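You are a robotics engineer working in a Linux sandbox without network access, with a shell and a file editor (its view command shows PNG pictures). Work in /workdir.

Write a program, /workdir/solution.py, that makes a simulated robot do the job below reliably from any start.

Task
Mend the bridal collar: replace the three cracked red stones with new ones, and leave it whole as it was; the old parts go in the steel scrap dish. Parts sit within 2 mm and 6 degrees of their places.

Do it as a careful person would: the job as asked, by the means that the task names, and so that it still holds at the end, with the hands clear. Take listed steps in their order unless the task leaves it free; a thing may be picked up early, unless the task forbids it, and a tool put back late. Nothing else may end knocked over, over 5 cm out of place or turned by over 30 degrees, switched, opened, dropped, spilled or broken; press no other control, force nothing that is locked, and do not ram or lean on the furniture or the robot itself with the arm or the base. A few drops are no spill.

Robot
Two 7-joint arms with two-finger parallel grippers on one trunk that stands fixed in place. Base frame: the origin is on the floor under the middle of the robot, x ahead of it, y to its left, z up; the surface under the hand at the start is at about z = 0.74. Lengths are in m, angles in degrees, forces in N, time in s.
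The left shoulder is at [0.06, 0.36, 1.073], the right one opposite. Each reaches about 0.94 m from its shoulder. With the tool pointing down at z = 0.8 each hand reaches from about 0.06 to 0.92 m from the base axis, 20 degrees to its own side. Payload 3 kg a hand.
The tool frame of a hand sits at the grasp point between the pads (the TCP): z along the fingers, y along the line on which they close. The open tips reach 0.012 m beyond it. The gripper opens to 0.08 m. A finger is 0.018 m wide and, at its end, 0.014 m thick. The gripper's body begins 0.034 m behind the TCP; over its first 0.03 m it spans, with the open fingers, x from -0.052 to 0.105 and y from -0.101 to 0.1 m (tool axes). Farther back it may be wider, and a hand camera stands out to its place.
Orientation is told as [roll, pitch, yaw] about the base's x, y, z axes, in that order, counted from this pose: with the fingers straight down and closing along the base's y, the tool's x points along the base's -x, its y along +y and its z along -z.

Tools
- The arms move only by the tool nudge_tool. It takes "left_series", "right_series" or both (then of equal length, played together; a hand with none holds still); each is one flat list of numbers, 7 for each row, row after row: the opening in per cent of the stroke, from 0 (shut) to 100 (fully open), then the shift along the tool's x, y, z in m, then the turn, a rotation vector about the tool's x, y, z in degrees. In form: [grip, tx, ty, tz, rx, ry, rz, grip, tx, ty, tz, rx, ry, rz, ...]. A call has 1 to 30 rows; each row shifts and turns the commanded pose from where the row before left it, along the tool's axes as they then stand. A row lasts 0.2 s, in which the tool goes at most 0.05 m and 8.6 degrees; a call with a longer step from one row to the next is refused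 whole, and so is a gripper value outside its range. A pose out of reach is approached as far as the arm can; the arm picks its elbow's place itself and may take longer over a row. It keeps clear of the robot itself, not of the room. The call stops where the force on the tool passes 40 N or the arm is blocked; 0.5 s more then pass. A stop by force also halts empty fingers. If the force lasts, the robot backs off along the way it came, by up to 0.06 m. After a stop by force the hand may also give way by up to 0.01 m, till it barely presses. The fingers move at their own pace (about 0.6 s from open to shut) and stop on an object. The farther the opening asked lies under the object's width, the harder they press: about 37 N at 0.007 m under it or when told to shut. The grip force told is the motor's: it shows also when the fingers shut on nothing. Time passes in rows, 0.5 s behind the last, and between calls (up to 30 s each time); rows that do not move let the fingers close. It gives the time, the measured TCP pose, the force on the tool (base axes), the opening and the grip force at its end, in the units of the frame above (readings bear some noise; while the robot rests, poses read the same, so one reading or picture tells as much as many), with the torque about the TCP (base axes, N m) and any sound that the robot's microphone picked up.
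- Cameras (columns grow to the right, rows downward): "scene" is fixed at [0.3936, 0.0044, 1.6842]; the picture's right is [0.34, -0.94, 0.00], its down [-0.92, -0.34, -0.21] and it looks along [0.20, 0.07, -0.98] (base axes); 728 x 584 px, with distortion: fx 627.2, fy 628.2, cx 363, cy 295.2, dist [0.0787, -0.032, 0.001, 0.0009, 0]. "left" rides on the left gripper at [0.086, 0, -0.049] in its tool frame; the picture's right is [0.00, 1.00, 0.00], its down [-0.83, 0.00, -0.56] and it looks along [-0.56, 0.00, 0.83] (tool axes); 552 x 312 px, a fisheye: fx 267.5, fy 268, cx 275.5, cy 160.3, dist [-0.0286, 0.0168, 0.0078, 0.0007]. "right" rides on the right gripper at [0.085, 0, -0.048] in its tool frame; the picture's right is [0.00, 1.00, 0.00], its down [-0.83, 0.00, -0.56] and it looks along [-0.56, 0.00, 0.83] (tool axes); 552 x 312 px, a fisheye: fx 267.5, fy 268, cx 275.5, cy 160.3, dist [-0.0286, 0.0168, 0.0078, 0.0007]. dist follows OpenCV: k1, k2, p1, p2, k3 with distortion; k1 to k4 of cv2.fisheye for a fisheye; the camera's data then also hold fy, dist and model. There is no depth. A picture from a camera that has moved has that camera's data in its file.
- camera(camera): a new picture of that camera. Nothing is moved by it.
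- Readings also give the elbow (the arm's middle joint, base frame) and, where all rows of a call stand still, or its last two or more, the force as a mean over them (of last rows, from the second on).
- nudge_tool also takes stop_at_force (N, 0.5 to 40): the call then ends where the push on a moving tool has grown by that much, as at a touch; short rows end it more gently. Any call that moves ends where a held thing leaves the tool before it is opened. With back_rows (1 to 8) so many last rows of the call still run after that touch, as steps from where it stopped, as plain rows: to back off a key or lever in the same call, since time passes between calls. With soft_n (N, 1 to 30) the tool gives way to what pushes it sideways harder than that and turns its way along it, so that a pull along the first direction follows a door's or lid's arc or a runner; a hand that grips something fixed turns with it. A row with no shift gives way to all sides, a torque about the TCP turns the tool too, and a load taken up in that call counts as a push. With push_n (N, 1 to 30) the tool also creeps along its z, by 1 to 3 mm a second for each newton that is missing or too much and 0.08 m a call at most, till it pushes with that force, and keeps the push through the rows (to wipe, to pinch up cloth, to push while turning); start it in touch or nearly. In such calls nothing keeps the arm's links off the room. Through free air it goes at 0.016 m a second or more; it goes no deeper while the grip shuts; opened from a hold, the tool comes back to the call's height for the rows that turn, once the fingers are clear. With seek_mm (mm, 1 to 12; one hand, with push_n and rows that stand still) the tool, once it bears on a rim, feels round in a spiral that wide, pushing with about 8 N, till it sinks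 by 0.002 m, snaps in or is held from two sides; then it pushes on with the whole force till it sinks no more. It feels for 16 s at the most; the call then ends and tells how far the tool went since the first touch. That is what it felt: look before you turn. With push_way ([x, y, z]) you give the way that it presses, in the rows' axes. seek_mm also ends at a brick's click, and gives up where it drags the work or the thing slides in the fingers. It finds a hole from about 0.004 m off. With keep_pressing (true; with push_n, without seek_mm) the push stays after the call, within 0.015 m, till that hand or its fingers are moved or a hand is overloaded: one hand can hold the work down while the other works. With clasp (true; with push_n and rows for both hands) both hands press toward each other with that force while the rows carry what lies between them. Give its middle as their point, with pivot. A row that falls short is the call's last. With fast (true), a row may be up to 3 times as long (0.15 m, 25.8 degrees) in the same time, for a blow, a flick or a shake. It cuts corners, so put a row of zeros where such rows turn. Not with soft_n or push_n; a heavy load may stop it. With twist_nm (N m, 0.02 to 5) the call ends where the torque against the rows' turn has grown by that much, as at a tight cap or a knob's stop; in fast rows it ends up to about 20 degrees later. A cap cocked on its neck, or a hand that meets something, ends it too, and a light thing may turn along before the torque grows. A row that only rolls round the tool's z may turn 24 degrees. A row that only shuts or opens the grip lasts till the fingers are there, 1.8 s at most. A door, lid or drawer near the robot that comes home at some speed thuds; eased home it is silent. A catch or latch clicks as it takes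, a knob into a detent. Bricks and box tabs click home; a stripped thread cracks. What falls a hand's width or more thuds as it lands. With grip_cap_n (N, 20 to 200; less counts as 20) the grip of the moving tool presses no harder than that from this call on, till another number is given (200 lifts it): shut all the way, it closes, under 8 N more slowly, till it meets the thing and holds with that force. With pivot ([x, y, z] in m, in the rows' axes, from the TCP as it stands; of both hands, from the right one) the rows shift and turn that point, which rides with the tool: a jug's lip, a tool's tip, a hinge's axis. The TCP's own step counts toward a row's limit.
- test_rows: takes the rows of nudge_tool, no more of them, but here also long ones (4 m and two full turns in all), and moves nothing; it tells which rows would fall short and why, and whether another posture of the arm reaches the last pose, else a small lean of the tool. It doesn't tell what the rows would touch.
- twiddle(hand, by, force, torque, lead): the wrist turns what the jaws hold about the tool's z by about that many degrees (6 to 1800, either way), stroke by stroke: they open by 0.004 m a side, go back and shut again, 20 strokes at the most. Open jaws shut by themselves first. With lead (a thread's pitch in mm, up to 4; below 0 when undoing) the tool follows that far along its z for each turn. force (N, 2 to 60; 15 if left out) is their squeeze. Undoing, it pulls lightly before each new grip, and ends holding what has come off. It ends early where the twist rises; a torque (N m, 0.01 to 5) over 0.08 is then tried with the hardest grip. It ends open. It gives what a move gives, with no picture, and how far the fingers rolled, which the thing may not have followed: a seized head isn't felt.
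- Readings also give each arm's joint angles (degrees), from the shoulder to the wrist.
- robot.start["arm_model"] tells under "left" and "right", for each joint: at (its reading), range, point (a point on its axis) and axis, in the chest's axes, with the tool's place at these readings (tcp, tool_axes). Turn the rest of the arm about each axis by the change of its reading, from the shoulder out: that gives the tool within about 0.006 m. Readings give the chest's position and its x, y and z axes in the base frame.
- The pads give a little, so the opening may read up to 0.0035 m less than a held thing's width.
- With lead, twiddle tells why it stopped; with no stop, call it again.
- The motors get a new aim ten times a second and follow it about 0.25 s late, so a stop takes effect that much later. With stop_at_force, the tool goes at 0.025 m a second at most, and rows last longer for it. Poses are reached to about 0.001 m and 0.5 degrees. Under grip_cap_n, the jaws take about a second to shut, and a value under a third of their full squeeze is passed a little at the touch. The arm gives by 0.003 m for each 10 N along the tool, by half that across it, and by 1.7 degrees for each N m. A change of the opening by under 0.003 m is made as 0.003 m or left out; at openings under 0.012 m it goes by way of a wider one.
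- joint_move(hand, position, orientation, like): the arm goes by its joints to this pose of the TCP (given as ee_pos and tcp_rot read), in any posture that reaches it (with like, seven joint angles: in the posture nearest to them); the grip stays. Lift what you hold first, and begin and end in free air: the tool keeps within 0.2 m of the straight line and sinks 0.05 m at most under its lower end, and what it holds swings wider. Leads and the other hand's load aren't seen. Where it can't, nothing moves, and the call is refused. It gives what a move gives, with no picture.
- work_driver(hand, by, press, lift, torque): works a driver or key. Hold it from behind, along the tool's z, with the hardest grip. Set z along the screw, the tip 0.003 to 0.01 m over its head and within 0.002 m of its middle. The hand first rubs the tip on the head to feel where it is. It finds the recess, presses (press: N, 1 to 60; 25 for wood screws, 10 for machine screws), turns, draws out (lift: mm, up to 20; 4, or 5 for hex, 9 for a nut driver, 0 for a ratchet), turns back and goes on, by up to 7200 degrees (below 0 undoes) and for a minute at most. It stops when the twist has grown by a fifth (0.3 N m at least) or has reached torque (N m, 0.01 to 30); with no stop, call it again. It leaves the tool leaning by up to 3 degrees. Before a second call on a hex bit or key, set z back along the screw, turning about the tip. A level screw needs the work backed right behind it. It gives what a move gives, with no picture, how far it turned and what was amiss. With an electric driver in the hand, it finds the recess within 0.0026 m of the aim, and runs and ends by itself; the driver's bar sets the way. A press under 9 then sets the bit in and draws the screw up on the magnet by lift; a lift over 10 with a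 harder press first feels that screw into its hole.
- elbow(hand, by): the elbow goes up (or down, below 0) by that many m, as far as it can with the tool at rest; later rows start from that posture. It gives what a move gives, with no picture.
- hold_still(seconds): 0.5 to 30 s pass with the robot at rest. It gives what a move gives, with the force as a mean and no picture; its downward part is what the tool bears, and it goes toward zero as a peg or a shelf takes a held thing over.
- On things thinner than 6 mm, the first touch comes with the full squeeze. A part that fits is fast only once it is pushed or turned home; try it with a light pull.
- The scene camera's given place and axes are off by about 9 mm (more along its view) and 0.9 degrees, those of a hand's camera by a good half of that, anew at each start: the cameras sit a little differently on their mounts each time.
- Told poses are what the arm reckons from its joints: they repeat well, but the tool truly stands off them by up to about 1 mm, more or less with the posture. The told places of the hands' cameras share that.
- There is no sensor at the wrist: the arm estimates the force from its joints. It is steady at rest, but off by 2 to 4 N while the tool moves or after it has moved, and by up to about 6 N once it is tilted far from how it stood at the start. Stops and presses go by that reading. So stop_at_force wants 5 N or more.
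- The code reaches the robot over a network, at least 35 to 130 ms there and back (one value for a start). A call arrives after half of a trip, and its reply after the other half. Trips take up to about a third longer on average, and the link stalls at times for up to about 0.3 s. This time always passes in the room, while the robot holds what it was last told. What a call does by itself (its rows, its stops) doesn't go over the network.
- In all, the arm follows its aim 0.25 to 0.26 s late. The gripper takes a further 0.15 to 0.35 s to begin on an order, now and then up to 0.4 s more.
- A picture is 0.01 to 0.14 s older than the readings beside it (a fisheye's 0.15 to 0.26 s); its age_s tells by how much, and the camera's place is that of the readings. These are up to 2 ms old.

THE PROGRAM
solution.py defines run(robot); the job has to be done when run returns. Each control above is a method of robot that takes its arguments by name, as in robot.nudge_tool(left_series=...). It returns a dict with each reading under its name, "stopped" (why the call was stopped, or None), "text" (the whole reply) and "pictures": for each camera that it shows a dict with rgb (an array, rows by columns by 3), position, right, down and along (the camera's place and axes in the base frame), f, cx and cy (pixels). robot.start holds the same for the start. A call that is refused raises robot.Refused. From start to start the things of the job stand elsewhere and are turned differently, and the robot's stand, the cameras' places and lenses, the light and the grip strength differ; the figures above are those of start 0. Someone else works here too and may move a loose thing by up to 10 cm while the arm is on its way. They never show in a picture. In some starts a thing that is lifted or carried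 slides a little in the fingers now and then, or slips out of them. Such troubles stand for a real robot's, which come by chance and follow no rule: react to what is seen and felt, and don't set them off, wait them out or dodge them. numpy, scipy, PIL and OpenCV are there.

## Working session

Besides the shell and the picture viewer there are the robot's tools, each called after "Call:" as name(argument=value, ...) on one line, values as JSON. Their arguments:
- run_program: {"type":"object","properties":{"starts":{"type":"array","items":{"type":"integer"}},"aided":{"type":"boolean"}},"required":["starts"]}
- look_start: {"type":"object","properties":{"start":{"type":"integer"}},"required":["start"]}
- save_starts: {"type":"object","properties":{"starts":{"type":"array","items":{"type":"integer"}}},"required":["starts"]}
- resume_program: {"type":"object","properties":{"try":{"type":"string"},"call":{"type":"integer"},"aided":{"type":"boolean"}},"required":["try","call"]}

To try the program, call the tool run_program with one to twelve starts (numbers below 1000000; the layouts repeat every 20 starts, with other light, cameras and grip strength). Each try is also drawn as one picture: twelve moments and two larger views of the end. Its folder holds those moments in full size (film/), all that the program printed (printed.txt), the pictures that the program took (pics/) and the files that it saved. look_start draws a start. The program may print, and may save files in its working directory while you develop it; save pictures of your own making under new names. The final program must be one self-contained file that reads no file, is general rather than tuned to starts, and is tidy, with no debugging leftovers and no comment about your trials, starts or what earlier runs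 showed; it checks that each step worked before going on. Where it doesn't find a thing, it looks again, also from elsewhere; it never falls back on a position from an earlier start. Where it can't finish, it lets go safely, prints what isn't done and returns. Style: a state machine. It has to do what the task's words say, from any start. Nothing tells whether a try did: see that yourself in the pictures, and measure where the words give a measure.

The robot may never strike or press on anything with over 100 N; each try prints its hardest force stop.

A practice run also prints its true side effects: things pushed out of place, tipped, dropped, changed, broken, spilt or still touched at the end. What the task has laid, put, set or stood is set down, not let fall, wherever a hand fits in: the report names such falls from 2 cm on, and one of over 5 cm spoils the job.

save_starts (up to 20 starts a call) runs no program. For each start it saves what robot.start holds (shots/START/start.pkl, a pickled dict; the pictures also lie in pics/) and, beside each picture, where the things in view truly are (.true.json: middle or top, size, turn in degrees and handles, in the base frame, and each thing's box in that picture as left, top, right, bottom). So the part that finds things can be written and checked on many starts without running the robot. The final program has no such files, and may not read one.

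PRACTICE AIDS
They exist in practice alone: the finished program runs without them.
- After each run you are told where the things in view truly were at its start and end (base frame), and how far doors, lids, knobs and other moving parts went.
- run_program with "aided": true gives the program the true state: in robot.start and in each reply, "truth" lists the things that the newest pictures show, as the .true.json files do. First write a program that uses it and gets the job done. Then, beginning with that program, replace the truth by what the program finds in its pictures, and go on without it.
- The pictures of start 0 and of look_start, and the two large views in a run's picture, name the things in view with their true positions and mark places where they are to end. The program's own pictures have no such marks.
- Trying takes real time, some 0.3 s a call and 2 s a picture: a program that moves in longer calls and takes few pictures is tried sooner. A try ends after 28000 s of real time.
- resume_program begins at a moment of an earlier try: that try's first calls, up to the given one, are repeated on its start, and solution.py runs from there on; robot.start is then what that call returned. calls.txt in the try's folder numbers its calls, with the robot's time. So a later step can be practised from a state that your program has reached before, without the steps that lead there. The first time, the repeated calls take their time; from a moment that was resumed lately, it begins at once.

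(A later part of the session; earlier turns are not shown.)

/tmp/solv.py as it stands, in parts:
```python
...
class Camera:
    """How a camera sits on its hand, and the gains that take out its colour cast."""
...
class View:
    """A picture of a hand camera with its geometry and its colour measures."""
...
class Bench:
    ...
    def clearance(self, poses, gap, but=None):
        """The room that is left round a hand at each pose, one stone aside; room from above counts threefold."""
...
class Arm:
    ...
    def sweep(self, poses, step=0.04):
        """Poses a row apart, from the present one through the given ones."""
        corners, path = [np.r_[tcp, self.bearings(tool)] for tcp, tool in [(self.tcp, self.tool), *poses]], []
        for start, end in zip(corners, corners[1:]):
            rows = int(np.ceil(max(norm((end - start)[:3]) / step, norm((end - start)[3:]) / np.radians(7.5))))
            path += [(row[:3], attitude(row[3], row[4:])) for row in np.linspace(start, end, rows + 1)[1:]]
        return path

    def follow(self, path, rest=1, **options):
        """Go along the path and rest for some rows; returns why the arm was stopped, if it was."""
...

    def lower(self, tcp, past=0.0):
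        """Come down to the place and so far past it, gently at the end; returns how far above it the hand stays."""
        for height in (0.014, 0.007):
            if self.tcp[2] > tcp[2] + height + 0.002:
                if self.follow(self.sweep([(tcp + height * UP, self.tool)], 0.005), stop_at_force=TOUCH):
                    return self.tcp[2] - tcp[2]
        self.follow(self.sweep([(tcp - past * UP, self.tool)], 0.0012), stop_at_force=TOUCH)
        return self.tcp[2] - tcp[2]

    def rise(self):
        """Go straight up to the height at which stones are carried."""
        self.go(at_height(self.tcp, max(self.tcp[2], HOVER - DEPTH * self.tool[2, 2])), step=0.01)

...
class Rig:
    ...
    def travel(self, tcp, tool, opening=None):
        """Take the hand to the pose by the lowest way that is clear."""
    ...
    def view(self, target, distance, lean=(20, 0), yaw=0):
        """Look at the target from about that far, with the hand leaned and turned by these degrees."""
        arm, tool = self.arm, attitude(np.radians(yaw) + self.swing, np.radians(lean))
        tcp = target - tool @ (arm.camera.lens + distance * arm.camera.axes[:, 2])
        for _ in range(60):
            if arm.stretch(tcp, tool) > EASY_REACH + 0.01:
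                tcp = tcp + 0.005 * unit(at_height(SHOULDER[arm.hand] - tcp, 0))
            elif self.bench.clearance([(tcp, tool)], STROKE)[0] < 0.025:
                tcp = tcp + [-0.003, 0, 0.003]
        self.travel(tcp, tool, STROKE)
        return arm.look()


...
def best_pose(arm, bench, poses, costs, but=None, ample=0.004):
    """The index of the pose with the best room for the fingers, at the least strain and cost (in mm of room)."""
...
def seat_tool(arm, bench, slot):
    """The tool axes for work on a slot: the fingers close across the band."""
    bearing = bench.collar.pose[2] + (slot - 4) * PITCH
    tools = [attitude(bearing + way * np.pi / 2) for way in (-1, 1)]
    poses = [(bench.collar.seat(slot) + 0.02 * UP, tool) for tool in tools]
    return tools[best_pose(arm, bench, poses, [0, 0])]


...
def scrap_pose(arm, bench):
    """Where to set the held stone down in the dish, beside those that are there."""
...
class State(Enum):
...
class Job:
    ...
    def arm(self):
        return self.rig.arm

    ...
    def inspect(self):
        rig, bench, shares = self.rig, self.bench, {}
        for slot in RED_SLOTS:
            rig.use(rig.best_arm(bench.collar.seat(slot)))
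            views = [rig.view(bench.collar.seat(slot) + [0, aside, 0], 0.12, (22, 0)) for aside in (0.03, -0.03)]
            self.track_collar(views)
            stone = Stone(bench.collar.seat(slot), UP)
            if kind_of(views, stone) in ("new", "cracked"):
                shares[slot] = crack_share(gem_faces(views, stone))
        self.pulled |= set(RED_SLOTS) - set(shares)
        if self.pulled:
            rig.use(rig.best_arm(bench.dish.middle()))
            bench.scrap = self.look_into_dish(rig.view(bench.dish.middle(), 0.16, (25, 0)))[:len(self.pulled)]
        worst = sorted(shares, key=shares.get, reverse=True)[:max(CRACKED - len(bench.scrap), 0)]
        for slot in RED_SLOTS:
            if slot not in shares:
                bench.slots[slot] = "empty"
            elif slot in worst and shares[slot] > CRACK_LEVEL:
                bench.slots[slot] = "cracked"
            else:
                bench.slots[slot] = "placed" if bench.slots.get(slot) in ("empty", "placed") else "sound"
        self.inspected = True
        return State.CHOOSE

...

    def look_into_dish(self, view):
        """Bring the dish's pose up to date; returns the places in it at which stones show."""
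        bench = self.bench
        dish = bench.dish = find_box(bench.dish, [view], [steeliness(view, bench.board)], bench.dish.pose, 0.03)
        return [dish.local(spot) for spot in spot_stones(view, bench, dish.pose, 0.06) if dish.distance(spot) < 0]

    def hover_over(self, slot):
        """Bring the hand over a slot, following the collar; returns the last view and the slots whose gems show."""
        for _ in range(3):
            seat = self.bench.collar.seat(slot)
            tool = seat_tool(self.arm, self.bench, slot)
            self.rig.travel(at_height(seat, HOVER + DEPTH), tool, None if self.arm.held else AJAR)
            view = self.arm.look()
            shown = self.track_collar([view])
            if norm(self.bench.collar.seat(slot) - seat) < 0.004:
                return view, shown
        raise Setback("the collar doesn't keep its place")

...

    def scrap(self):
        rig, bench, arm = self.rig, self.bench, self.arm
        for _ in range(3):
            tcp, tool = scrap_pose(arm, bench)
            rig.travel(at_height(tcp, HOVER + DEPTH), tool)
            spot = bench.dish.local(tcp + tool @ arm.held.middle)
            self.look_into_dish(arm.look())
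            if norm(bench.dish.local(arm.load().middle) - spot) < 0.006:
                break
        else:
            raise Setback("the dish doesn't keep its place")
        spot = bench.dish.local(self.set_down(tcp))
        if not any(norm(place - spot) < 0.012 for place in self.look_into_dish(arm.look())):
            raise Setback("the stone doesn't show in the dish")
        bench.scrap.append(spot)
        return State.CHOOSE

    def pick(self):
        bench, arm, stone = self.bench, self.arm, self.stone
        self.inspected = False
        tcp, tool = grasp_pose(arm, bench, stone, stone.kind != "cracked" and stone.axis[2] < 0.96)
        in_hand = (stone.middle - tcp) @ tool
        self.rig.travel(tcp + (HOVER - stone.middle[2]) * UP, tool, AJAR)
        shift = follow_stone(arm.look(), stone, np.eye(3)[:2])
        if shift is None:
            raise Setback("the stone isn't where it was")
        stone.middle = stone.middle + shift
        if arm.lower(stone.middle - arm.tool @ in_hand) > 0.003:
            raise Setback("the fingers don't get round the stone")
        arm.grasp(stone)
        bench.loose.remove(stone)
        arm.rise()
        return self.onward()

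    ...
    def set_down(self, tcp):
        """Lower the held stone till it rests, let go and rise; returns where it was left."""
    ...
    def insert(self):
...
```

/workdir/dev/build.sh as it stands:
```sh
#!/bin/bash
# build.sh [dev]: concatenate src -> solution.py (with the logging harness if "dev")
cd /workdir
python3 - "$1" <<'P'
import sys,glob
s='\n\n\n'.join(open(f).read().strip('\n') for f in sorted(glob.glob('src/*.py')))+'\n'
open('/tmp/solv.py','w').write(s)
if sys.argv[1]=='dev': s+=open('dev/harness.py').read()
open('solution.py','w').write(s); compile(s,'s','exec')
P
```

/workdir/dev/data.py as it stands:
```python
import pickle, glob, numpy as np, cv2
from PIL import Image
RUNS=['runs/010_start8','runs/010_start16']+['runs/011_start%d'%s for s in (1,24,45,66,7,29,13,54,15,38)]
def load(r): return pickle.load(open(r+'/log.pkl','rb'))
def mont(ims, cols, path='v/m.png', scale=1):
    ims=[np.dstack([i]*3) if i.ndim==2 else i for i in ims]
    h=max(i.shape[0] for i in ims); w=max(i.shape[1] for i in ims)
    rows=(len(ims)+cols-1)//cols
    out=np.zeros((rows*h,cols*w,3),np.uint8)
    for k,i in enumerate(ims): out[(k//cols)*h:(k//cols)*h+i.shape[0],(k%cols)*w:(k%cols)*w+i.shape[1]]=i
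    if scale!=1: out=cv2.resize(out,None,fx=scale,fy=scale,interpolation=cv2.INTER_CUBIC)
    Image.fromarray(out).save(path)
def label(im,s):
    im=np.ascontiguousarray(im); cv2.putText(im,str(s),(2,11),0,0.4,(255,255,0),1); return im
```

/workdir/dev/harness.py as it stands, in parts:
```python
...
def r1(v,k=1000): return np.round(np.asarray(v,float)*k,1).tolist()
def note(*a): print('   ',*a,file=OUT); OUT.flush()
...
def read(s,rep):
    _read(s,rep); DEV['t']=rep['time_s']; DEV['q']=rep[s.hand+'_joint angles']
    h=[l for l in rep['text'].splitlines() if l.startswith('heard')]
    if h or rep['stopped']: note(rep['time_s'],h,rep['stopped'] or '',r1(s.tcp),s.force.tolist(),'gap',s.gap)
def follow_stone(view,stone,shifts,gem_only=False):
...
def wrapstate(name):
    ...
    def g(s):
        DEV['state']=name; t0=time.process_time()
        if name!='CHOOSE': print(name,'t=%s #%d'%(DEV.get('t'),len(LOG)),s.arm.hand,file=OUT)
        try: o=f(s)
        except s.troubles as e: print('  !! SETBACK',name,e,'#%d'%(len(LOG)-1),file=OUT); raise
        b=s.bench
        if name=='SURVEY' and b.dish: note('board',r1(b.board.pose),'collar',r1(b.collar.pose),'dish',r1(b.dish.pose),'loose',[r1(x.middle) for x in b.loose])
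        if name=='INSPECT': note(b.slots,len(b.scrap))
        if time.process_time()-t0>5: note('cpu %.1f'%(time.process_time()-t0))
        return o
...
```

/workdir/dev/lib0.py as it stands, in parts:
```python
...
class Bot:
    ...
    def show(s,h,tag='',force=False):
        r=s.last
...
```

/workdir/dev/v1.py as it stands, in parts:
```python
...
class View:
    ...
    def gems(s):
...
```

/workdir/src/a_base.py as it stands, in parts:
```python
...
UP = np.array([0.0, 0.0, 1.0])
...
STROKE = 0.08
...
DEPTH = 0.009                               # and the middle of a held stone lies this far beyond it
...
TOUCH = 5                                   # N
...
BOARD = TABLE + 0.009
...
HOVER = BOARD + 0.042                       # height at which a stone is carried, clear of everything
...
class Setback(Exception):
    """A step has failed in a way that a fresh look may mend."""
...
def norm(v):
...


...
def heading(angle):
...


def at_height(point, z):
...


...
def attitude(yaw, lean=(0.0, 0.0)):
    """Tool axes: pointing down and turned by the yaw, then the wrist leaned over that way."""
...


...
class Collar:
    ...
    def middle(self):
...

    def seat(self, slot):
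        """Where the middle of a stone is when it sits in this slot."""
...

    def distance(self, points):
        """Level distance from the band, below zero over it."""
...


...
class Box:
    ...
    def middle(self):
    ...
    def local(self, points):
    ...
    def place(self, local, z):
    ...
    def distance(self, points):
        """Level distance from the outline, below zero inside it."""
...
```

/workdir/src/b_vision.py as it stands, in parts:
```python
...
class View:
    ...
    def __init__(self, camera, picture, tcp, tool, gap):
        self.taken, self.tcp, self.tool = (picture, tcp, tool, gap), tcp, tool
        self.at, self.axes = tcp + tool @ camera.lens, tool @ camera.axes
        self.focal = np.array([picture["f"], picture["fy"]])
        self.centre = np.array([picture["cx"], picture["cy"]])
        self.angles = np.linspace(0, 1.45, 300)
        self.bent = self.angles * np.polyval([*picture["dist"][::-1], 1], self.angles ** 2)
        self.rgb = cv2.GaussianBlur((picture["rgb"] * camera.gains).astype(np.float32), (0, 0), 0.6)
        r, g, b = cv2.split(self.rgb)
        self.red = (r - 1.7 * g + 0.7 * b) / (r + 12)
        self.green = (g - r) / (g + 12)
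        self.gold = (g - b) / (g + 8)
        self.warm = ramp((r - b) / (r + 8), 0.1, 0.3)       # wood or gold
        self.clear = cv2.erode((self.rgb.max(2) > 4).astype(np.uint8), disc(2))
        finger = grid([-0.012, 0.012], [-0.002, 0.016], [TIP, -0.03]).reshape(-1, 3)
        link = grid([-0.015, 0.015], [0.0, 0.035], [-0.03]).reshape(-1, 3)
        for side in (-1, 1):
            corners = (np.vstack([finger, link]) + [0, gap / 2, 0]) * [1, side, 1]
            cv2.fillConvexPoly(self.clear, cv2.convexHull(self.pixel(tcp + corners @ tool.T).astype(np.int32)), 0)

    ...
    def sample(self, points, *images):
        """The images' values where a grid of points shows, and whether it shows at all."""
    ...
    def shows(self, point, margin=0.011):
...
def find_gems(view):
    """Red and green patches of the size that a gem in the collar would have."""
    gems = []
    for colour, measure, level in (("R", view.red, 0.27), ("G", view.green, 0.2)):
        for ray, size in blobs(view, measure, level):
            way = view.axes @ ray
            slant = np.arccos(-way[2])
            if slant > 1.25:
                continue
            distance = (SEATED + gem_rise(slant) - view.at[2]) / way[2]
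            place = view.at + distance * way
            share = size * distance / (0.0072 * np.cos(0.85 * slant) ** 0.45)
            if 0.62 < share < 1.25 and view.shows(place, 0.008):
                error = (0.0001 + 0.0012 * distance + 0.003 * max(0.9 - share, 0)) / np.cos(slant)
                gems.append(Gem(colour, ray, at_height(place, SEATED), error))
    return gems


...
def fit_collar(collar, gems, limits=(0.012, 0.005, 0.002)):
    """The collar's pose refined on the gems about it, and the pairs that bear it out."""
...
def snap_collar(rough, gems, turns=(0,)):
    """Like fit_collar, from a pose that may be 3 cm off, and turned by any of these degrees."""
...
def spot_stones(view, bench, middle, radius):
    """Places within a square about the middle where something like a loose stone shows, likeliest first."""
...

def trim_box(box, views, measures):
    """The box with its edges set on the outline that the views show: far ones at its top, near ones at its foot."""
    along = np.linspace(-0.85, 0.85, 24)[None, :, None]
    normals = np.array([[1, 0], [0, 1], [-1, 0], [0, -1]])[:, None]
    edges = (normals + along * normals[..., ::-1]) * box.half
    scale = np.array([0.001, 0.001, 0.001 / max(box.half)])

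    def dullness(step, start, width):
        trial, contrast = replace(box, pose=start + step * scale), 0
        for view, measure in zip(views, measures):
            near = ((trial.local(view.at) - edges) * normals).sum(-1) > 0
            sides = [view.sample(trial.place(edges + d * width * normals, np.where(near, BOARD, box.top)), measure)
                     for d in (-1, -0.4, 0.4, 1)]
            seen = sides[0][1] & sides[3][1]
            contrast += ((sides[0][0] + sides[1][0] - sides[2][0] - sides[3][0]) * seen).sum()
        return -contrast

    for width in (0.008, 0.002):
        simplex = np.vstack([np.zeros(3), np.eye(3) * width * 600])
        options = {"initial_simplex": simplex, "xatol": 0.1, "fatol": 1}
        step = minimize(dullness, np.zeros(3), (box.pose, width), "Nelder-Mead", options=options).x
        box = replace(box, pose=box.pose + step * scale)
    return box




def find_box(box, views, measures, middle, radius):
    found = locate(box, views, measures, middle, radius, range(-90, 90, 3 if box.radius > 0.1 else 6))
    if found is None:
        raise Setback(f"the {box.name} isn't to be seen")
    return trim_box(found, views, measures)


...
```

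```bash
cd /workdir; head -120 runs/012_start0/out.txt | cut -c1-230
```

```text
SURVEY t=0.0 #0 left
CALIBRATE t=11.2 #4 right
CALIBRATE t=27.4 #11 right
SURVEY t=48.7 #18 left
    board [632.7, 36.8, -1.8] collar [623.2, 21.3, 2794.7] dish [594.9, -168.2, 5.0] loose [[559.2, 318.8, 757.0], [580.2, 243.8, 769.0], [511.2, 254.3, 757.0], [623.7, 225.8, 769.0], [571.2, 371.3, 748.0]]
INSPECT t=61.7 #22 right
    {0: 'sound', 2: 'cracked', 4: 'cracked', 6: 'sound', 8: 'cracked'} 0
PULL t=87.0 #32 right
    track #32 2 [0, 2, 3, 8] moved 1.6 err [[0.7, -0.5], [-0.1, -0.5]]
    lower left [584.8, 100.8, 768.5] off [-0.4, 0.5, 0.3] yaw/lean [-154.0, 0.0, -0.0] held None F [-0.4, 1.5, -0.5] q [-16.7, 47.6, 42.2, 114.0, -51.4, 39.4, -95.0]
    106.5 ['heard: pop']  [586.0, 98.4, 774.3] [2.0, 0.5, -0.1] gap 0.0171
    track #33 2 [0, 8] moved 0.9 err [[0.1, -0.2], [0.1, 0.3]]
SCRAP t=109.3 #34 left
    lower left [595.4, -149.4, 770.3] off [-0.1, -1.0, 1.5] yaw/lean [-89.0, -0.0, 0.0] held [0.3, 0.0, 9.3] F [-0.4, 1.3, 4.1] q [20.7, 63.5, 32.9, 73.2, -37.1, 53.5, -28.5]
  !! SETBACK SCRAP the stone doesn't show in the dish #37
RECOVER t=121.8 #38 left
SURVEY t=124.0 #38 left
    board [630.7, 36.4, 7.6] collar [623.3, 20.3, 2799.0] dish [594.8, -167.5, 2.1] loose [[560.2, 318.4, 757.0], [566.2, 367.9, 748.0], [621.7, 225.4, 769.0], [510.7, 253.9, 757.0], [579.7, 243.4, 769.0]]
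EXAMINE t=135.1 #42 right
    fit #44 ([557.7, 317.1, 756.9], 0, 'new', np.float64(0.03)) true ('red stone', [557.0, 317.0, 757.0], 0)
PICK t=145.4 #45 left
    follow #45 [-0.3, -0.2, 0.0] true ([-0.7, -0.1, 0.0], 0)
    lower left [557.3, 316.9, 766.0] off [-0.7, 0.6, -0.4] yaw/lean [-90.0, -0.0, 0.0] held None F [1.2, -0.6, -0.5] q [-33.4, 33.8, 32.3, 132.5, -45.5, 24.7, -53.0]
INSERT t=157.2 #46 left
    track #46 2 [0, 8] moved 1.0 err [[0.0, -0.0], [0.1, 0.4]]
    follow #46 [0.0, 0.0, -0.0] true ([-0.1, 0.5, -0.1], 0)
    164.8 [] stopped in row 8 (left hand): the force on the tool changed by as much as was asked; the commanded pose now lies on the row's line, as far along as the tool got [584.8, 100.5, 769.2] [1.5, 0.3, 0.7] gap 0.0168
    lower left [585.0, 100.3, 768.2] off [-0.2, 0.2, 1.0] yaw/lean [-153.0, 0.0, 0.0] held [-0.4, 0.0, 8.7] F [1.5, 0.3, 0.7] q [-18.2, 48.7, 43.9, 113.8, -53.2, 40.3, -93.4]
PRESS t=167.5 #47 left
    track #47 2 [0, 2, 3, 8] moved 0.8 err [[0.3, 0.2], [0.3, -0.4]]
    178.4 ['heard: snap']  [584.4, 101.5, 779.9] [-0.72, 1.49, 14.05] gap 0.0
EXAMINE t=180.6 #48 left
    fit #50 ([572.0, 373.5, 748.0], 0, 'new', np.float64(0.03)) true ('red stone', [572.0, 374.0, 748.0], 0)
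EXAMINE t=189.3 #51 left
    fit #53 ([508.8, 253.1, 757.1], 0, 'new', np.float64(0.01)) true ('red stone', [509.0, 253.0, 757.0], 0)
EXAMINE t=194.2 #54 left
    fit #56 ([611.8, 225.0, 764.7], 0, 'other', np.float64(0.02)) true ('purple stone', [612.0, 225.0, 765.0], 0)
EXAMINE t=199.5 #57 left
    fit #59 ([571.8, 242.8, 764.9], 0, 'other', np.float64(0.0)) true ('pink stone', [572.0, 242.0, 765.0], 0)
INSPECT t=204.5 #60 left
    {0: 'sound', 2: 'sound', 4: 'cracked', 6: 'sound', 8: 'cracked'} 1
PULL t=225.4 #71 right
    track #71 4 [2, 3, 4, 5] moved 1.4 err [[-0.3, -0.5], [-0.2, -0.4]]
    lower left [541.2, 51.6, 768.5] off [0.1, 0.7, 0.1] yaw/lean [-110.0, -0.0, 0.0] held None F [1.1, -1.2, 0.0] q [6.5, 37.7, 24.0, 119.3, -30.9, 28.9, -56.1]
    241.9 ['heard: pop']  [543.9, 50.9, 772.3] [0.5, -0.4, -1.0] gap 0.0171
    track #72 4 [0, 2, 3] moved 1.3 err [[0.5, -0.7], [0.5, -0.5]]
SCRAP t=244.8 #73 left
  !! SETBACK SCRAP the dish isn't to be seen #73
RECOVER t=247.0 #74 left
STAGE t=247.8 #74 left
    255.7 [] stopped in row 8 (left hand): the force on the tool changed by as much as was asked; the commanded pose now lies on the row's line, as far along as the tool got [431.0, -214.4, 757.1] [-0.9, 0.1, 0.9] gap 0.0171
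    lower left [431.2, -214.8, 757.2] off [-0.2, 0.4, -0.1] yaw/lean [-150.0, -0.0, 0.0] held [-0.7, 0.0, 9.2] F [-0.9, 0.1, 0.9] q [31.1, 55.5, 30.3, 90.7, -36.9, 44.0, -71.9]
SURVEY t=259.1 #74 left
    board [632.3, 36.5, -1.9] collar [627.4, 18.8, 2793.8] dish [594.4, -168.5, 0.3] loose [[621.8, 221.0, 769.0], [579.8, 239.0, 769.0], [566.3, 371.0, 748.0], [510.8, 251.0, 757.0], [428.3, -205.0, 748.0]]
EXAMINE t=270.9 #78 right
    fit #80 ([571.7, 374.3, 748.0], 0, 'new', np.float64(0.08)) true ('red stone', [572.0, 374.0, 748.0], 0)
PICK t=281.4 #81 left
    follow #81 [0.2, -1.1, 0.0] true ([0.3, -0.3, 0.0], 0)
    lower left [571.9, 373.3, 757.0] off [0.4, 0.1, 0.6] yaw/lean [-100.0, -0.0, 0.0] held None F [1.2, 0.3, -0.7] q [-29.4, 33.4, 23.2, 130.5, -35.0, 21.9, -76.7]
INSERT t=293.1 #82 left
    track #82 4 [2, 3] moved 2.8 err [[0.7, -0.8], [0.9, -0.7]]
    follow #82 [0.1, 0.2, 0.0] true ([0.3, 0.4, -0.1], 0)
    300.7 [] stopped in row 8 (left hand): the force on the tool changed by as much as was asked; the commanded pose now lies on the row's line, as far along as the tool got [542.6, 51.7, 770.0] [0.8, 0.3, -0.4] gap 0.0168
    lower left [542.2, 51.1, 769.0] off [0.4, 0.6, 1.0] yaw/lean [-110.0, -0.0, -0.0] held [-0.2, -0.0, 9.5] F [0.8, 0.3, -0.4] q [1.0, 39.6, 29.6, 118.5, -37.7, 31.3, -51.7]
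PRESS t=303.5 #83 left
    track #83 4 [0, 2, 3, 4, 5] moved 0.8 err [[0.3, 0.4], [0.8, 0.4]]
    315.6 ['heard: snap']  [541.7, 51.2, 780.2] [-0.2, 0.73, 16.65] gap 0.0
EXAMINE t=317.8 #84 left
    fit #86 ([508.6, 253.0, 757.6], 0, 'new', np.float64(0.02)) true ('red stone', [509.0, 253.0, 757.0], 0)
EXAMINE t=324.9 #87 left
    fit #89 ([431.6, -215.2, 747.5], 0, 'cracked', np.float64(0.54)) true ('cracked red stone', [431.0, -215.0, 748.0], 0)
PICK t=333.6 #90 right
    follow #90 [-0.6, -0.2, 0.0] true ([-0.6, 0.2, 0.0], 0)
    lower right [431.0, -215.4, 757.0] off [0.1, -0.1, 0.6] yaw/lean [0.0, -0.0, 0.0] held None F [-0.4, -1.3, 2.5] q [-79.4, -54.5, 117.0, 145.1, 87.3, 46.3, -34.5]
SCRAP t=344.0 #91 right
  !! SETBACK SCRAP the dish isn't to be seen #91
RECOVER t=347.1 #92 right
STAGE t=348.0 #92 right
    lower right [430.0, -213.1, 757.6] off [-0.6, 0.2, -0.1] yaw/lean [0.0, -0.0, -0.0] held [0.1, 0.0, 9.6] F [0.0, -1.3, 3.7] q [-79.3, -53.8, 117.3, 145.4, 88.1, 45.9, -35.3]
SURVEY t=359.5 #92 right
    board [631.1, 36.0, 6.3] collar [625.0, 21.6, 2804.0] dish [595.0, -168.1, 2.3] loose [[428.6, -214.5, 748.0], [509.6, 246.0, 757.0], [578.6, 246.0, 769.0], [617.6, 229.5, 769.0]]
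EXAMINE t=369.1 #96 left
    fit #98 ([430.0, -212.5, 747.0], 0, 'cracked', np.float64(0.45)) true ('cracked red stone', [429.0, -213.0, 748.0], 0)
PICK t=379.6 #99 right
    follow #99 [-0.4, -0.2, 0.0] true ([-1.0, -0.5, 0.0], 0)
    lower right [429.7, -212.7, 757.0] off [0.3, -0.0, 0.4] yaw/lean [0.0, -0.0, 0.0] held None F [1.1, -0.6, -0.6] q [-82.2, -49.8, 119.7, 145.2, 84.9, 41.7, -34.1]
SCRAP t=390.0 #100 right
  !! SETBACK SCRAP the dish isn't to be seen #100
RECOVER t=393.4 #101 right
STAGE t=394.4 #101 right
    lower right [431.0, -215.2, 757.4] off [0.0, -0.7, -0.2] yaw/lean [0.0, -0.0, -0.0] held [0.3, 0.0, 9.4] F [0.1, -0.8, 1.8] q [-82.9, -49.3, 119.9, 145.4, 85.2, 41.1, -35.2]
SURVEY t=406.0 #101 right
    board [630.7, 36.7, 7.6] collar [627.5, 20.3, 2789.0] dish [595.0, -168.4, 2.1] loose [[507.7, 245.2, 757.0], [428.2, -216.8, 748.0], [578.2, 245.2, 769.0], [617.2, 225.7, 769.0]]
EXAMINE t=415.1 #105 left
    fit #107 ([508.7, 252.9, 757.2], 0, 'new', np.float64(0.05)) true ('red stone', [509.0, 253.0, 757.0], 0)
EXAMINE t=423.0 #108 left
    fit #110 ([431.2, -215.0, 746.3], 0, 'cracked', np.float64(0.49)) true ('cracked red stone', [430.0, -216.0, 748.0], 0)
PICK t=431.7 #111 right
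    follow #111 [-1.2, -0.7, 0.0] true ([-1.2, -1.0, 0.0], 0)
    lower right [430.0, -215.8, 757.0] off [-0.1, -0.6, 0.1] yaw/lean [-0.0, 0.0, -0.0] held None F [1.9, -1.7, 2.1] q [-85.8, -45.7, 122.4, 145.5, 82.7, 37.7, -34.2]
SCRAP t=441.9 #112 right
  !! SETBACK SCRAP the dish isn't to be seen #112
RECOVER t=445.2 #113 right
STAGE t=446.0 #113 right
    450.9 [] stopped in row 5 (right hand): the force on the tool changed by as much as was asked; the commanded pose now lies on the row's line, as far along as the tool got [429.9, -214.5, 785.9] [1.4, -1.7, 1.1] gap 0.0168
    lower right [430.5, -214.8, 757.1] off [-0.6, 0.3, 28.8] yaw/lean [0.0, 0.0, 0.0] held [-0.1, 0.0, 9.1] F [1.4, -1.7, 1.1] q [-80.9, -42.2, 116.2, 147.7, 76.3, 38.4, -30.2]
  !! SETBACK STAGE something is in the way under the stone #112
  !! SETBACK RECOVER something is in the way under the stone #112
RECOVER t=450.9 #113 right
STAGE t=452.1 #113 right
    456.4 [] stopped in row 3 (right hand): the force on the tool changed by as much as was asked; the commanded pose now lies on the row's line, as far along as the tool got [431.3, -214.1, 764.2] [-1.7, 0.3, 1.3] gap 0.0168
    lower right [430.5, -214.8, 757.1] off [0.8, 0.7, 7.1] yaw/lean [0.0, 0.0, 0.0] held [-0.1, 0.0, 9.1] F [-1.7, 0.3, 1.3] q [-84.7, -44.9, 121.0, 145.8, 80.7, 37.9, -32.9]
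SURVEY t=459.1 #113 right
    board [631.1, 35.9, 6.1] collar [625.2, 22.2, 2797.9] dish [595.3, -167.4, 5.5] loose [[430.1, -216.1, 748.0], [508.1, 244.4, 757.0], [577.1, 247.4, 769.0], [617.6, 230.9, 769.0]]
EXAMINE t=468.6 #117 left
    fit #119 ([432.0, -213.7, 747.5], 0, 'cracked', np.float64(0.5)) true ('cracked red stone', [432.0, -214.0, 748.0], 0)
PICK t=479.4 #120 right
    follow #120 [-0.4, -0.3, 0.0] true ([0.0, -0.3, 0.0], 0)
    lower right [431.5, -214.0, 757.0] off [-0.0, -0.4, 0.7] yaw/lean [-0.0, 0.0, -0.0] held None F [1.5, -0.6, 2.0] q [-89.5, -41.9, 125.5, 145.4, 79.5, 33.8, -33.0]
SCRAP t=489.8 #121 right
```

```bash
cd /workdir; cat > dev/lg.py <<'E'
import sys,pickle,numpy as np,cv2
sys.path.insert(0,'/tmp'); sys.path.insert(0,'/workdir/dev')
from solv import *
from data import mont,label
def load(r):
    L=pickle.load(open(r+'/log.pkl' if '/' in r else 'runs/'+r+'/log.pkl','rb'))
    return L
def rgb(x): return cv2.imdecode(x['jpg'],1)
def mk(x): return View(Camera(*x['cam']),dict(x['pic'],rgb=rgb(x)),x['tcp'],x['tool'],x['gap'])
if __name__=='__main__':
    L=load(sys.argv[1]); idx=eval(sys.argv[2]); cols=int(sys.argv[3]) if len(sys.argv)>3 else 3
    mont([label(rgb(L[i]),f"{i} {L[i]['state']} {L[i]['hand']}") for i in idx],cols)
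E
python3 dev/lg.py 012_start0 "[32,33,34,35,36,37,46,71,72,73,82,91]"; sed -n 120,400p runs/012_start0/out.txt | grep -A3 -B3 -E "Insert|INSERT|PICK the" | cut -c1-220 | head -60
```

```text
PICK t=544.7 #133 left
    follow #133 [0.4, -0.1, 0.0] true ([0.3, 0.2, 0.0], 0)
    lower left [509.1, 252.7, 766.0] off [0.4, -0.1, 0.0] yaw/lean [-0.0, -0.0, -0.0] held None F [1.3, -1.4, 0.8] q [-0.9, 24.9, 10.9, 141.7, -19.6, 14.7, 27.9]
INSERT t=553.8 #134 left
  !! SETBACK INSERT the collar isn't where it was #134
RECOVER t=556.4 #135 left
STAGE t=557.2 #135 left
    567.2 [] stopped in row 9 (left hand): the force on the tool changed by as much as was asked; the commanded pose now lies on the row's line, as far along as the tool got [428.0, 35.3, 757.1] [-0.4, -1.0, 0.6] gap 0.0
--
PICK t=593.9 #142 left
    follow #142 [-0.1, 0.4, 0.0] true ([0.3, 0.7, 0.0], 0)
    lower left [428.6, 35.8, 757.0] off [0.2, -0.3, -0.1] yaw/lean [-150.0, -0.0, -0.0] held None F [0.4, 0.1, -0.2] q [-17.1, 47.3, 51.1, 130.4, -69.2, 37.8, -62.5]
INSERT t=607.4 #143 left
    track #143 8 [4, 6] moved 1.2 err [[0.2, -0.0]]
    follow #143 [0.5, -0.2, -0.0] true ([0.2, 0.6, 0.7], 0)
    lower left [593.0, -58.1, 768.4] off [0.1, 0.2, 0.6] yaw/lean [-22.0, -0.0, -0.0] held [-0.1, -0.0, 8.9] F [0.2, -0.3, 3.6] q [9.8, 54.0, 32.7, 92.8, -38.4, 44.9, 37.7]
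--
    follow #228 [-0.6, -0.6, 0.0] true ([-0.5, -0.7, 0.0], 0)
    1076.1 [] stopped in row 3 (right hand): the force on the tool changed by as much as was asked; the commanded pose now lies on the row's line, as far along as the tool got [428.7, -65.2, 765.8] [1.8, 0.0, 1.3] gap 0.
    lower right [429.0, -64.9, 757.0] off [-0.3, -0.3, 8.8] yaw/lean [20.0, 0.0, -0.0] held None F [1.8, 0.0, 1.3] q [-73.7, -52.0, 120.8, 133.6, 76.0, 44.4, -30.4]
  !! SETBACK PICK the fingers don't get round the stone #228
RECOVER t=1076.1 #229 right
SURVEY t=1078.8 #229 right
    board [630.8, 36.1, 5.0] collar [627.2, 22.0, 2792.2] dish [602.9, -168.8, 10.6] loose [[428.3, -68.9, 748.0], [578.3, 244.6, 769.0], [624.8, 237.1, 769.0], [615.8, 220.6, 769.0]]
```

View /workdir/v/m.png

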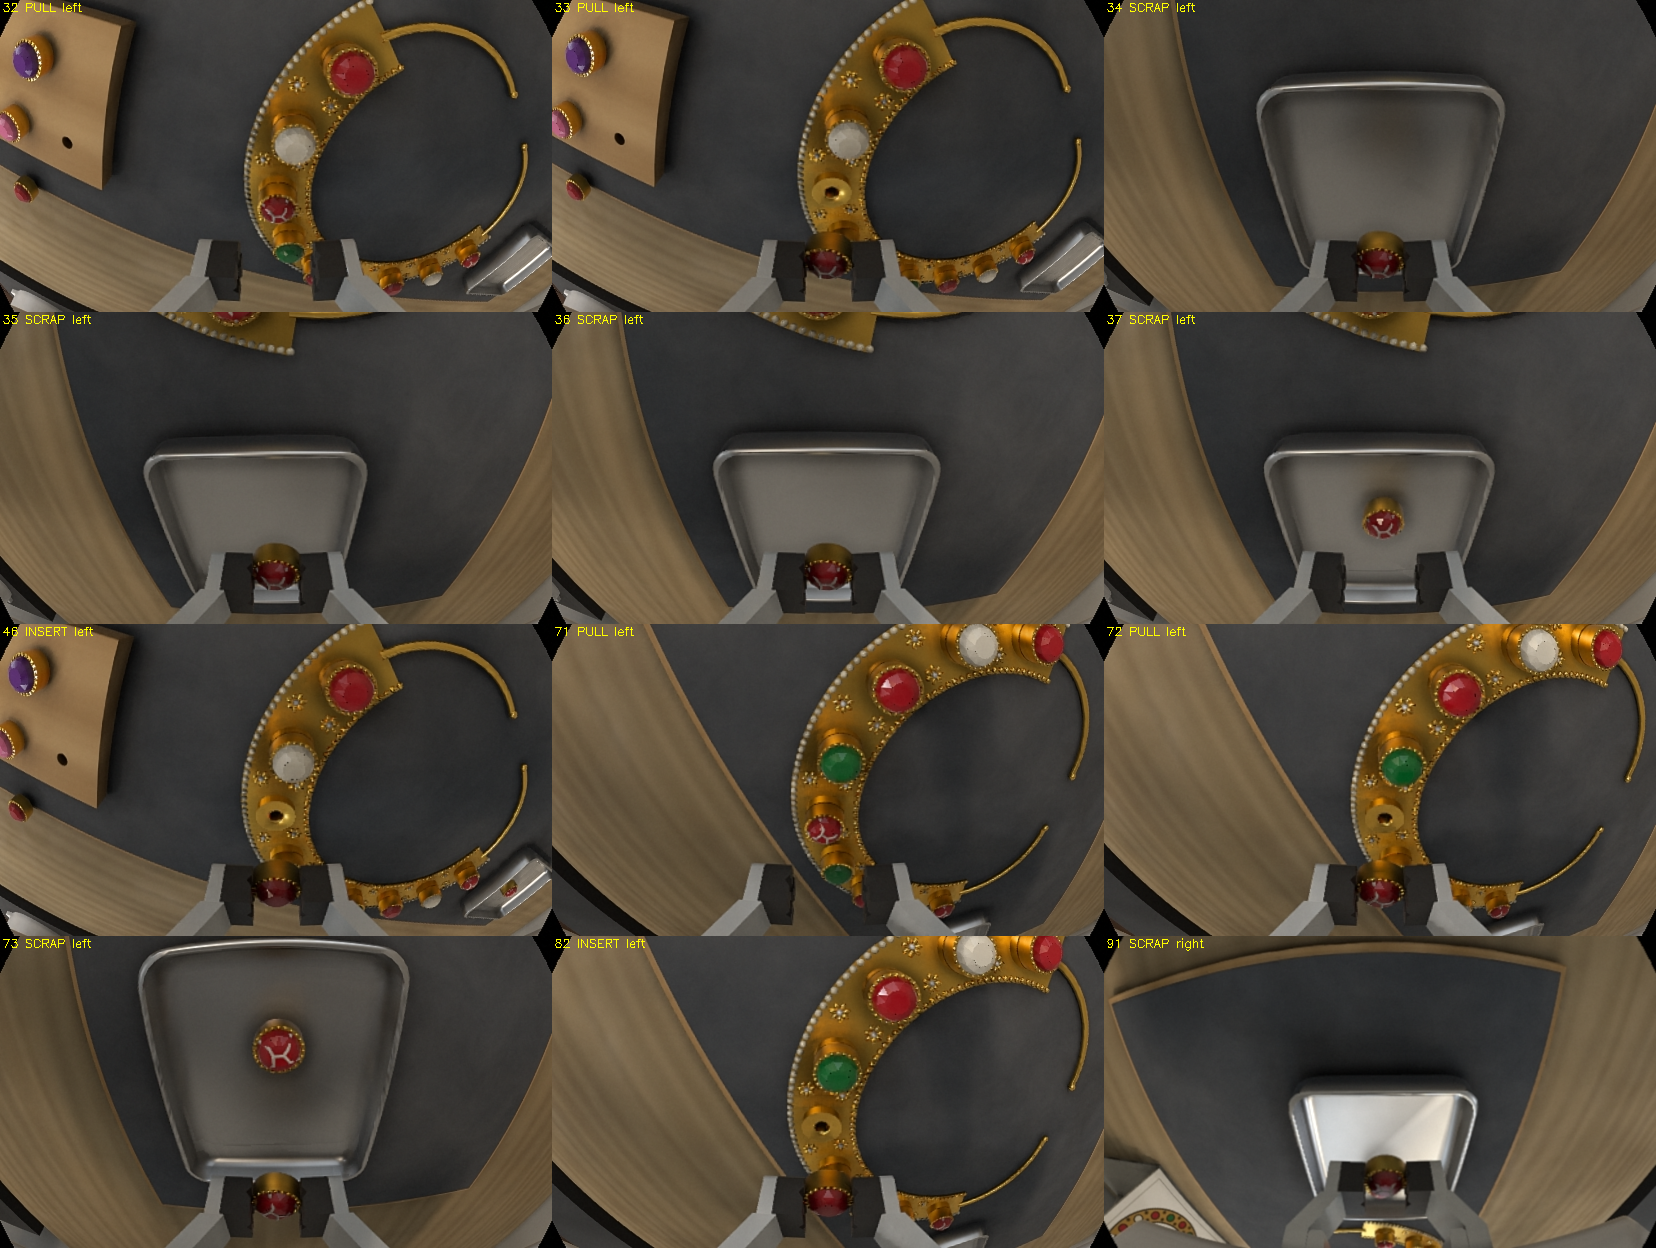

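View /workdir/runs/012_start0/film.png

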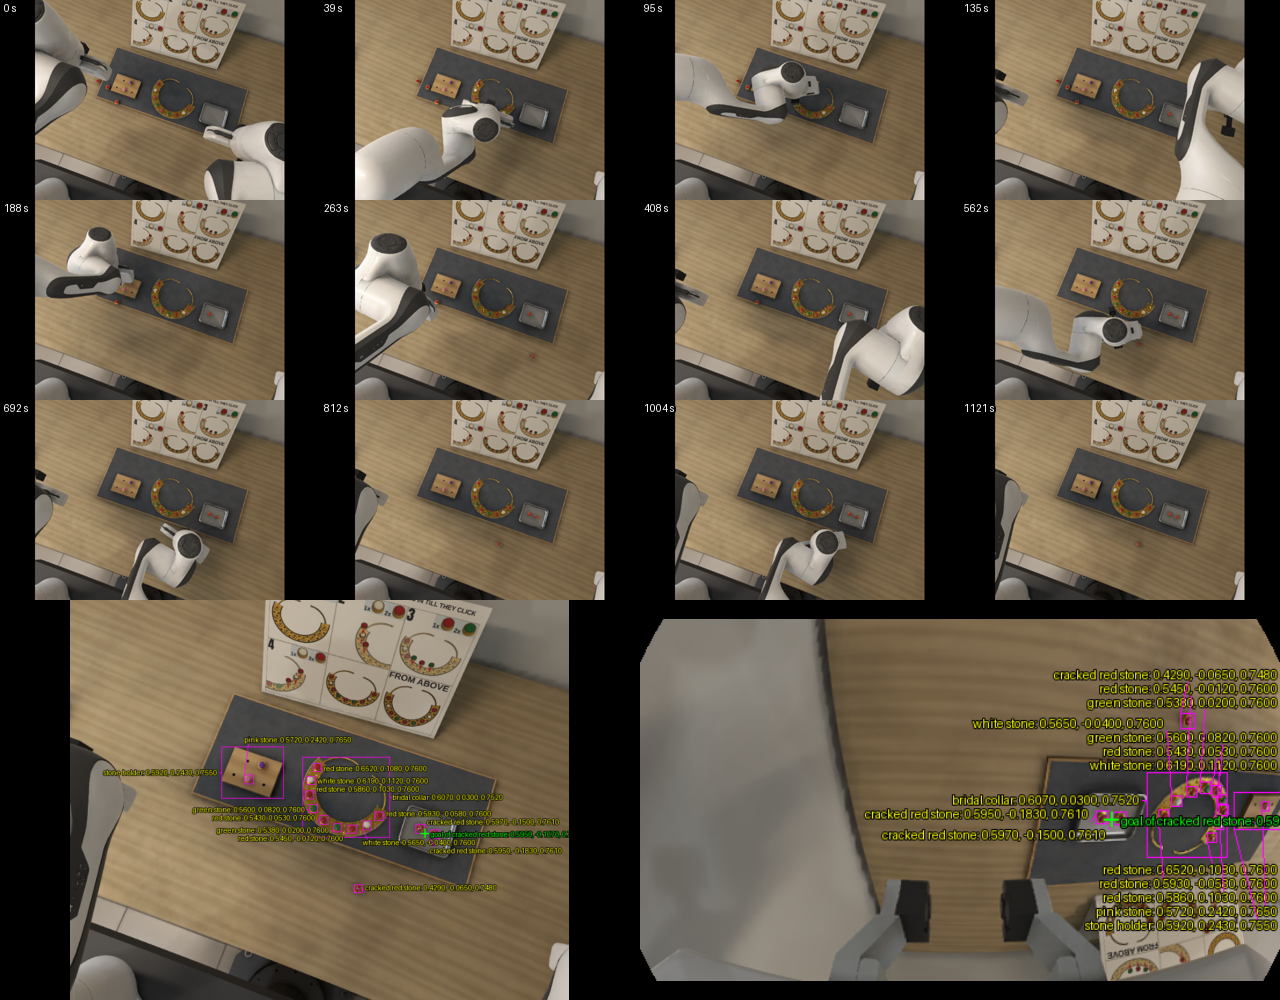

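```bash
cd /workdir; cat > dev/ed.py <<'E'
def ed(name,*pairs):
    import glob
    p=glob.glob('/workdir/src/'+name+'*')[0] if len(name)==1 else name
    s=open(p).read()
    for a,b in zip(pairs[::2],pairs[1::2]):
        assert s.count(a)==1,(s.count(a),a)
        s=s.replace(a,b)
    open(p,'w').write(s)
def between(name,start,end,new):
    import glob
    p=glob.glob('/workdir/src/'+name+'*')[0]; s=open(p).read()
    assert s.count(start)==1,start
    i=s.index(start); j=s.index(end,i+1) if end else len(s)
    open(p,'w').write(s[:i]+new+s[j:])
E
cd dev; python3 - <<'E'
from ed import *
ed('b','''        self.gold = (g - b) / (g + 8)
''','''        self.gold = (g - b) / (g + 8)
        self.white = b / (np.maximum(r, g) + 8) * (b > 1.3 * np.percentile(b, 45))
''','''    """Red and green patches of''','''    """Red, green and white patches of''',
'''(("R", view.red, 0.27), ("G", view.green, 0.2))''','''(("R", view.red, 0.27), ("G", view.green, 0.2), ("W", view.white, 0.55))''')
between('b','def trim_box','def find_box','''def edge_contrast(box, view, measure, width):
    """Along each side, by how much the measure is higher inside the box's outline than outside, and where that shows.

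    Far sides stand out against the board at their top, near ones at their foot.
    """
    normals = np.array([[1, 0], [0, 1], [-1, 0], [0, -1]])[:, None]
    edges = (normals + np.linspace(-0.85, 0.85, 24)[:, None] * normals[..., ::-1]) * box.half
    heights = np.where(((box.local(view.at) - edges) * normals).sum(-1) > 0, BOARD, box.top)
    values, seen = zip(*(view.sample(box.place(edges + d * width * normals, heights), measure)
                         for d in (-1, -0.4, 0.4, 1)))
    return (values[0] + values[1] - values[2] - values[3]) / 2 * (seen[0] & seen[3]), seen[0] & seen[3]


def trim_box(box, views, measures):
    """The box with its edges set on the outline that the views show."""
    scale = np.array([0.001, 0.001, 0.001 / max(box.half)])

    def dullness(step, start, width):
        trial = replace(box, pose=start + step * scale)
        return -sum(edge_contrast(trial, view, measure, width)[0].sum() for view, measure in zip(views, measures))

    for width in (0.008, 0.002):
        options = {"initial_simplex": np.vstack([np.zeros(3), np.eye(3) * width * 600]), "xatol": 0.1, "fatol": 0.5}
        step = minimize(dullness, np.zeros(3), (box.pose, width), "Nelder-Mead", options=options).x
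        box = replace(box, pose=box.pose + step * scale)
    return box


def follow_dish(dish, view):
    """The dish set on its bright rim in a view from close above."""
    light = np.log(view.rgb.mean(2) + 5)
    dish = trim_box(dish, [view], [light])
    contrast, seen = edge_contrast(dish, view, light, 0.003)
    if ((contrast > 0.1).sum(1) >= np.maximum(0.6 * seen.sum(1), 6)).sum() < 3:
        raise Setback("the dish isn't where it was")
    return dish


''')
between('c','    def lower(self','    def rise','''    def creep(self, tcp, step):
        """Go there unless something is touched; a touch counts if it is felt twice at the same height."""
        for _ in range(4):
            before = self.tcp[2]
            if not self.follow(self.sweep([(tcp, self.tool)], step), stop_at_force=TOUCH):
                return True
            if before - self.tcp[2] < 0.001 or self.tcp[2] - tcp[2] < 0.002:
                break
        return False

    def lower(self, tcp, past=0.0):
        """Come down to the place and so far past it, in stages; returns how far above it the hand stays."""
        for height, step in ((0.014, 0.004), (0.007, 0.002), (-past, 0.0012)):
            if self.tcp[2] > tcp[2] + height and not self.creep(tcp + height * UP, step):
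                break
        return self.tcp[2] - tcp[2]

''')
ed('c','''            elif self.bench.clearance([(tcp, tool)], STROKE)[0] < 0.025:
                tcp = tcp + [-0.003, 0, 0.003]
        self.travel(tcp, tool, STROKE)''','''            elif self.bench.clearance([(tcp, tool)], STROKE)[0] < 0.025:
                tcp = tcp + [-0.003, 0, 0.003]
        self.travel(tcp, tool, None if arm.held else STROKE)''',
'''    """The tool axes for work on a slot: the fingers close across the band."""''','''    """The tool axes for work on a slot: the fingers close across the band, and the camera is over other gems."""''',
'''    return tools[best_pose(arm, bench, poses, [0, 0])]''','''    return tools[best_pose(arm, bench, poses, [-0.4 * min(gems, 3) for gems in (8 - slot, slot)])]''')
between('d','    def look_into_dish','    def hover_over','''    def look_into_dish(self):
        """Bring the dish's pose up to date, and the places in it at which stones lie."""
        bench = self.bench
        view = self.rig.view(bench.dish.middle(), 0.11)
        dish = bench.dish = follow_dish(bench.dish, view)
        spots = [dish.local(spot) for spot in spot_stones(view, bench, dish.pose, 0.06) if dish.distance(spot) < 0]
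        bench.scrap = spots[:len(self.pulled)]

''')
between('d','    def scrap(self','    def pick','''    def scrap(self):
        self.look_into_dish()
        before = len(self.bench.scrap)
        tcp, tool = scrap_pose(self.arm, self.bench)
        self.rig.travel(at_height(tcp, HOVER + DEPTH), tool)
        self.set_down(tcp)
        self.look_into_dish()
        if len(self.bench.scrap) <= before:
            raise Setback("the stone doesn't show in the dish")
        return State.CHOOSE

''')
ed('d','''            bench.scrap = self.look_into_dish(rig.view(bench.dish.middle(), 0.16, (25, 0)))[:len(self.pulled)]
''','''            self.look_into_dish()
''')
ed('/workdir/dev/harness.py',"'dish',r1(b.dish.pose),","'dish',r1(b.dish.pose),'block',r1(b.block.pose),[r1(t['centre']) for t in DEV['truth'] if t['name']=='stone holder'],",
"if h or rep['stopped']: note(rep['time_s'],h,rep['stopped'] or ''","if h or rep['stopped']: note(rep['time_s'],h,(rep['stopped'] or '')[:75]",
"        if name=='INSPECT'","        if name=='SCRAP': note('dish',r1(b.dish.pose),[r1(t['top']) for t in DEV['truth'] if t['name']=='dish'],[r1(x) for x in b.scrap])\n        if name=='INSPECT'")
E
cd ..; dev/build.sh dev; cat > dev/t14.py <<'E'
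from lg import *
L=load('012_start0')
# camera side check: way=-1 -> tool x toward higher slots?
b=1.0; print(attitude(b-np.pi/2)[:,0]@heading(np.array(b+np.pi/2)))
for i,x in enumerate(L):
    if x['state'] in('PULL','INSERT','PRESS','INSPECT') and i<150:
        v=mk(x); g=find_gems(v); c=Collar(x['collar']); c,p=fit_collar(snap_collar(c,g)[0],g)
        T=[np.array(t['centre']) for t in x['truth'] if t['name']=='white stone']
        print(i,x['state'],x['slot'],[s for s,_ in p],[((q.place-c.seat(s))[:2]*1000).round(1).tolist() for s,q in p if q.colour=='W'],[ [((q.place-t)[:2]*1000).round(1).tolist() for t in T if norm(q.place-t)<0.006] for q in g if q.colour=='W'])
E
python3 dev/t14.py
```

```text
1.0
22 INSPECT None [0, 1, 2] [[-0.0, -0.0]] [[[-0.5, -0.6]], [], []]
23 INSPECT None [0, 8] [] []
24 INSPECT None [0, 1, 2, 3, 4, 5, 6] [[0.1, -0.0]] [[[-0.0, -0.3]], [], []]
25 INSPECT None [0, 2, 3, 4, 5, 6, 7, 8] [[0.0, -1.0]] [[], [[-0.4, -1.3]], [], []]
26 INSPECT None [1, 2, 3, 4, 5, 6, 7, 8] [[0.5, 0.5], [0.4, -1.4]] [[[-0.3, 0.7]], [[0.1, -1.4]], [], []]
27 INSPECT None [3, 4, 5, 6] [] [[], [], []]
28 INSPECT None [4, 5, 6] [] []
29 INSPECT None [2, 3, 4, 5, 6, 7, 8] [[-0.0, 0.3]] [[], [], [[0.2, 0.3]], [], [], []]
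30 INSPECT None [2, 3, 4, 5, 6, 7, 8] [[-0.2, 0.0]] [[], [[-0.1, 0.8]]]
31 INSPECT None [0, 1, 3, 4, 5, 6, 7, 8] [[-0.7, -0.9], [-0.6, 0.6]] [[[0.2, -1.0]], [], [], [[-0.1, 0.6]]]
32 PULL 2 [0, 1, 2, 3, 7, 8] [[-0.2, -0.1], [-0.8, -2.4]] [[[-1.4, -2.1]], [[-1.1, 0.4]], []]
33 PULL 2 [0, 1, 7, 8] [[-0.2, -0.0], [-0.7, -1.4]] [[[-1.5, -1.0]], [], [[-0.5, 0.1]], []]
46 INSERT 2 [0, 1, 7, 8] [[-0.2, -0.1], [-1.1, -1.6]] [[[-1.8, -1.4]], [], [[-0.6, -0.2]], []]
47 PRESS 2 [0, 1, 2, 3, 7, 8] [[0.1, 0.1], [-0.8, -1.9]] [[[-1.8, -1.5]], [[0.0, -0.1]], []]
60 INSPECT 2 [0, 1] [[-0.1, 0.0]] [[[0.6, -0.3]], []]
61 INSPECT 2 [0, 2] [] []
62 INSPECT 2 [0, 1, 2, 3, 4, 5, 6] [[0.3, 0.2]] [[], [[0.1, -1.4]], []]
63 INSPECT 2 [0, 2, 3, 4, 5, 6, 7, 8] [[0.1, -0.9]] [[[-0.7, -1.3]], []]
64 INSPECT 2 [2, 3, 4, 5, 6, 7, 8] [[0.1, -0.6]] [[[0.0, -0.9]], []]
65 INSPECT 2 [4, 5, 6, 7] [[0.1, -0.1]] [[[-0.6, 0.1]], []]
66 INSPECT 2 [4, 5, 6] [] []
67 INSPECT 2 [3, 4, 5, 6, 7, 8] [[0.0, 0.4]] [[], [[-0.1, 0.7]]]
68 INSPECT 2 [1, 2, 3, 4, 5, 6, 7, 8] [[-0.2, 0.5], [-0.2, 0.3]] [[[1.3, 0.4]], [[-0.4, 0.9]]]
69 INSPECT 2 [1, 2, 3, 4, 5, 6, 7, 8] [[-0.5, -1.2], [-0.6, 0.6]] [[[1.1, -2.0]], [], [[-0.4, 0.5]]]
70 INSPECT 2 [0, 1, 2, 3, 4, 5, 6, 7, 8] [[-0.1, -0.6], [-0.1, 0.4]] [[], [[2.4, -1.3]], [], [[0.9, 0.5]], [], []]
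71 PULL 4 [2, 3, 4, 5] [] []
72 PULL 4 [0, 1, 2, 3] [[0.2, -0.0]] [[], [[-0.2, 0.0]]]
82 INSERT 4 [2, 3] [] []
83 PRESS 4 [0, 2, 3, 4, 5] [] []
124 PULL 8 [0, 1, 2, 3, 8] [[0.1, 0.7]] [[[0.6, 1.9]], []]
125 PULL 8 [0, 1, 2, 3] [[-0.1, -0.1]] [[[-0.2, 2.5]], []]
134 INSERT 8 [6, 7] [[0.2, -0.3]] [[], [[0.3, -0.4]]]
143 INSERT 8 [4, 6, 7] [[0.1, -0.1]] [[], [[-0.1, -0.1]]]
144 PRESS 8 [6, 7, 8] [[-0.0, 0.0]] [[], [[-0.0, 0.2]]]
```

```bash
cd /workdir/dev; python3 - <<'E'
from ed import *
ed('b','''    for colour, measure, level in (("R", view.red, 0.27), ("G", view.green, 0.2), ("W", view.white, 0.55)):''',
'''    for colour, measure, level, blur in (("R", view.red, 0.27, 1), ("G", view.green, 0.2, 1), ("W", view.white, 0.55, 2)):''',
'error = (0.0001 + 0.0012','error = blur * (0.0001 + 0.0012')
E
cd ..; dev/build.sh dev
```

```text
(no output)
```

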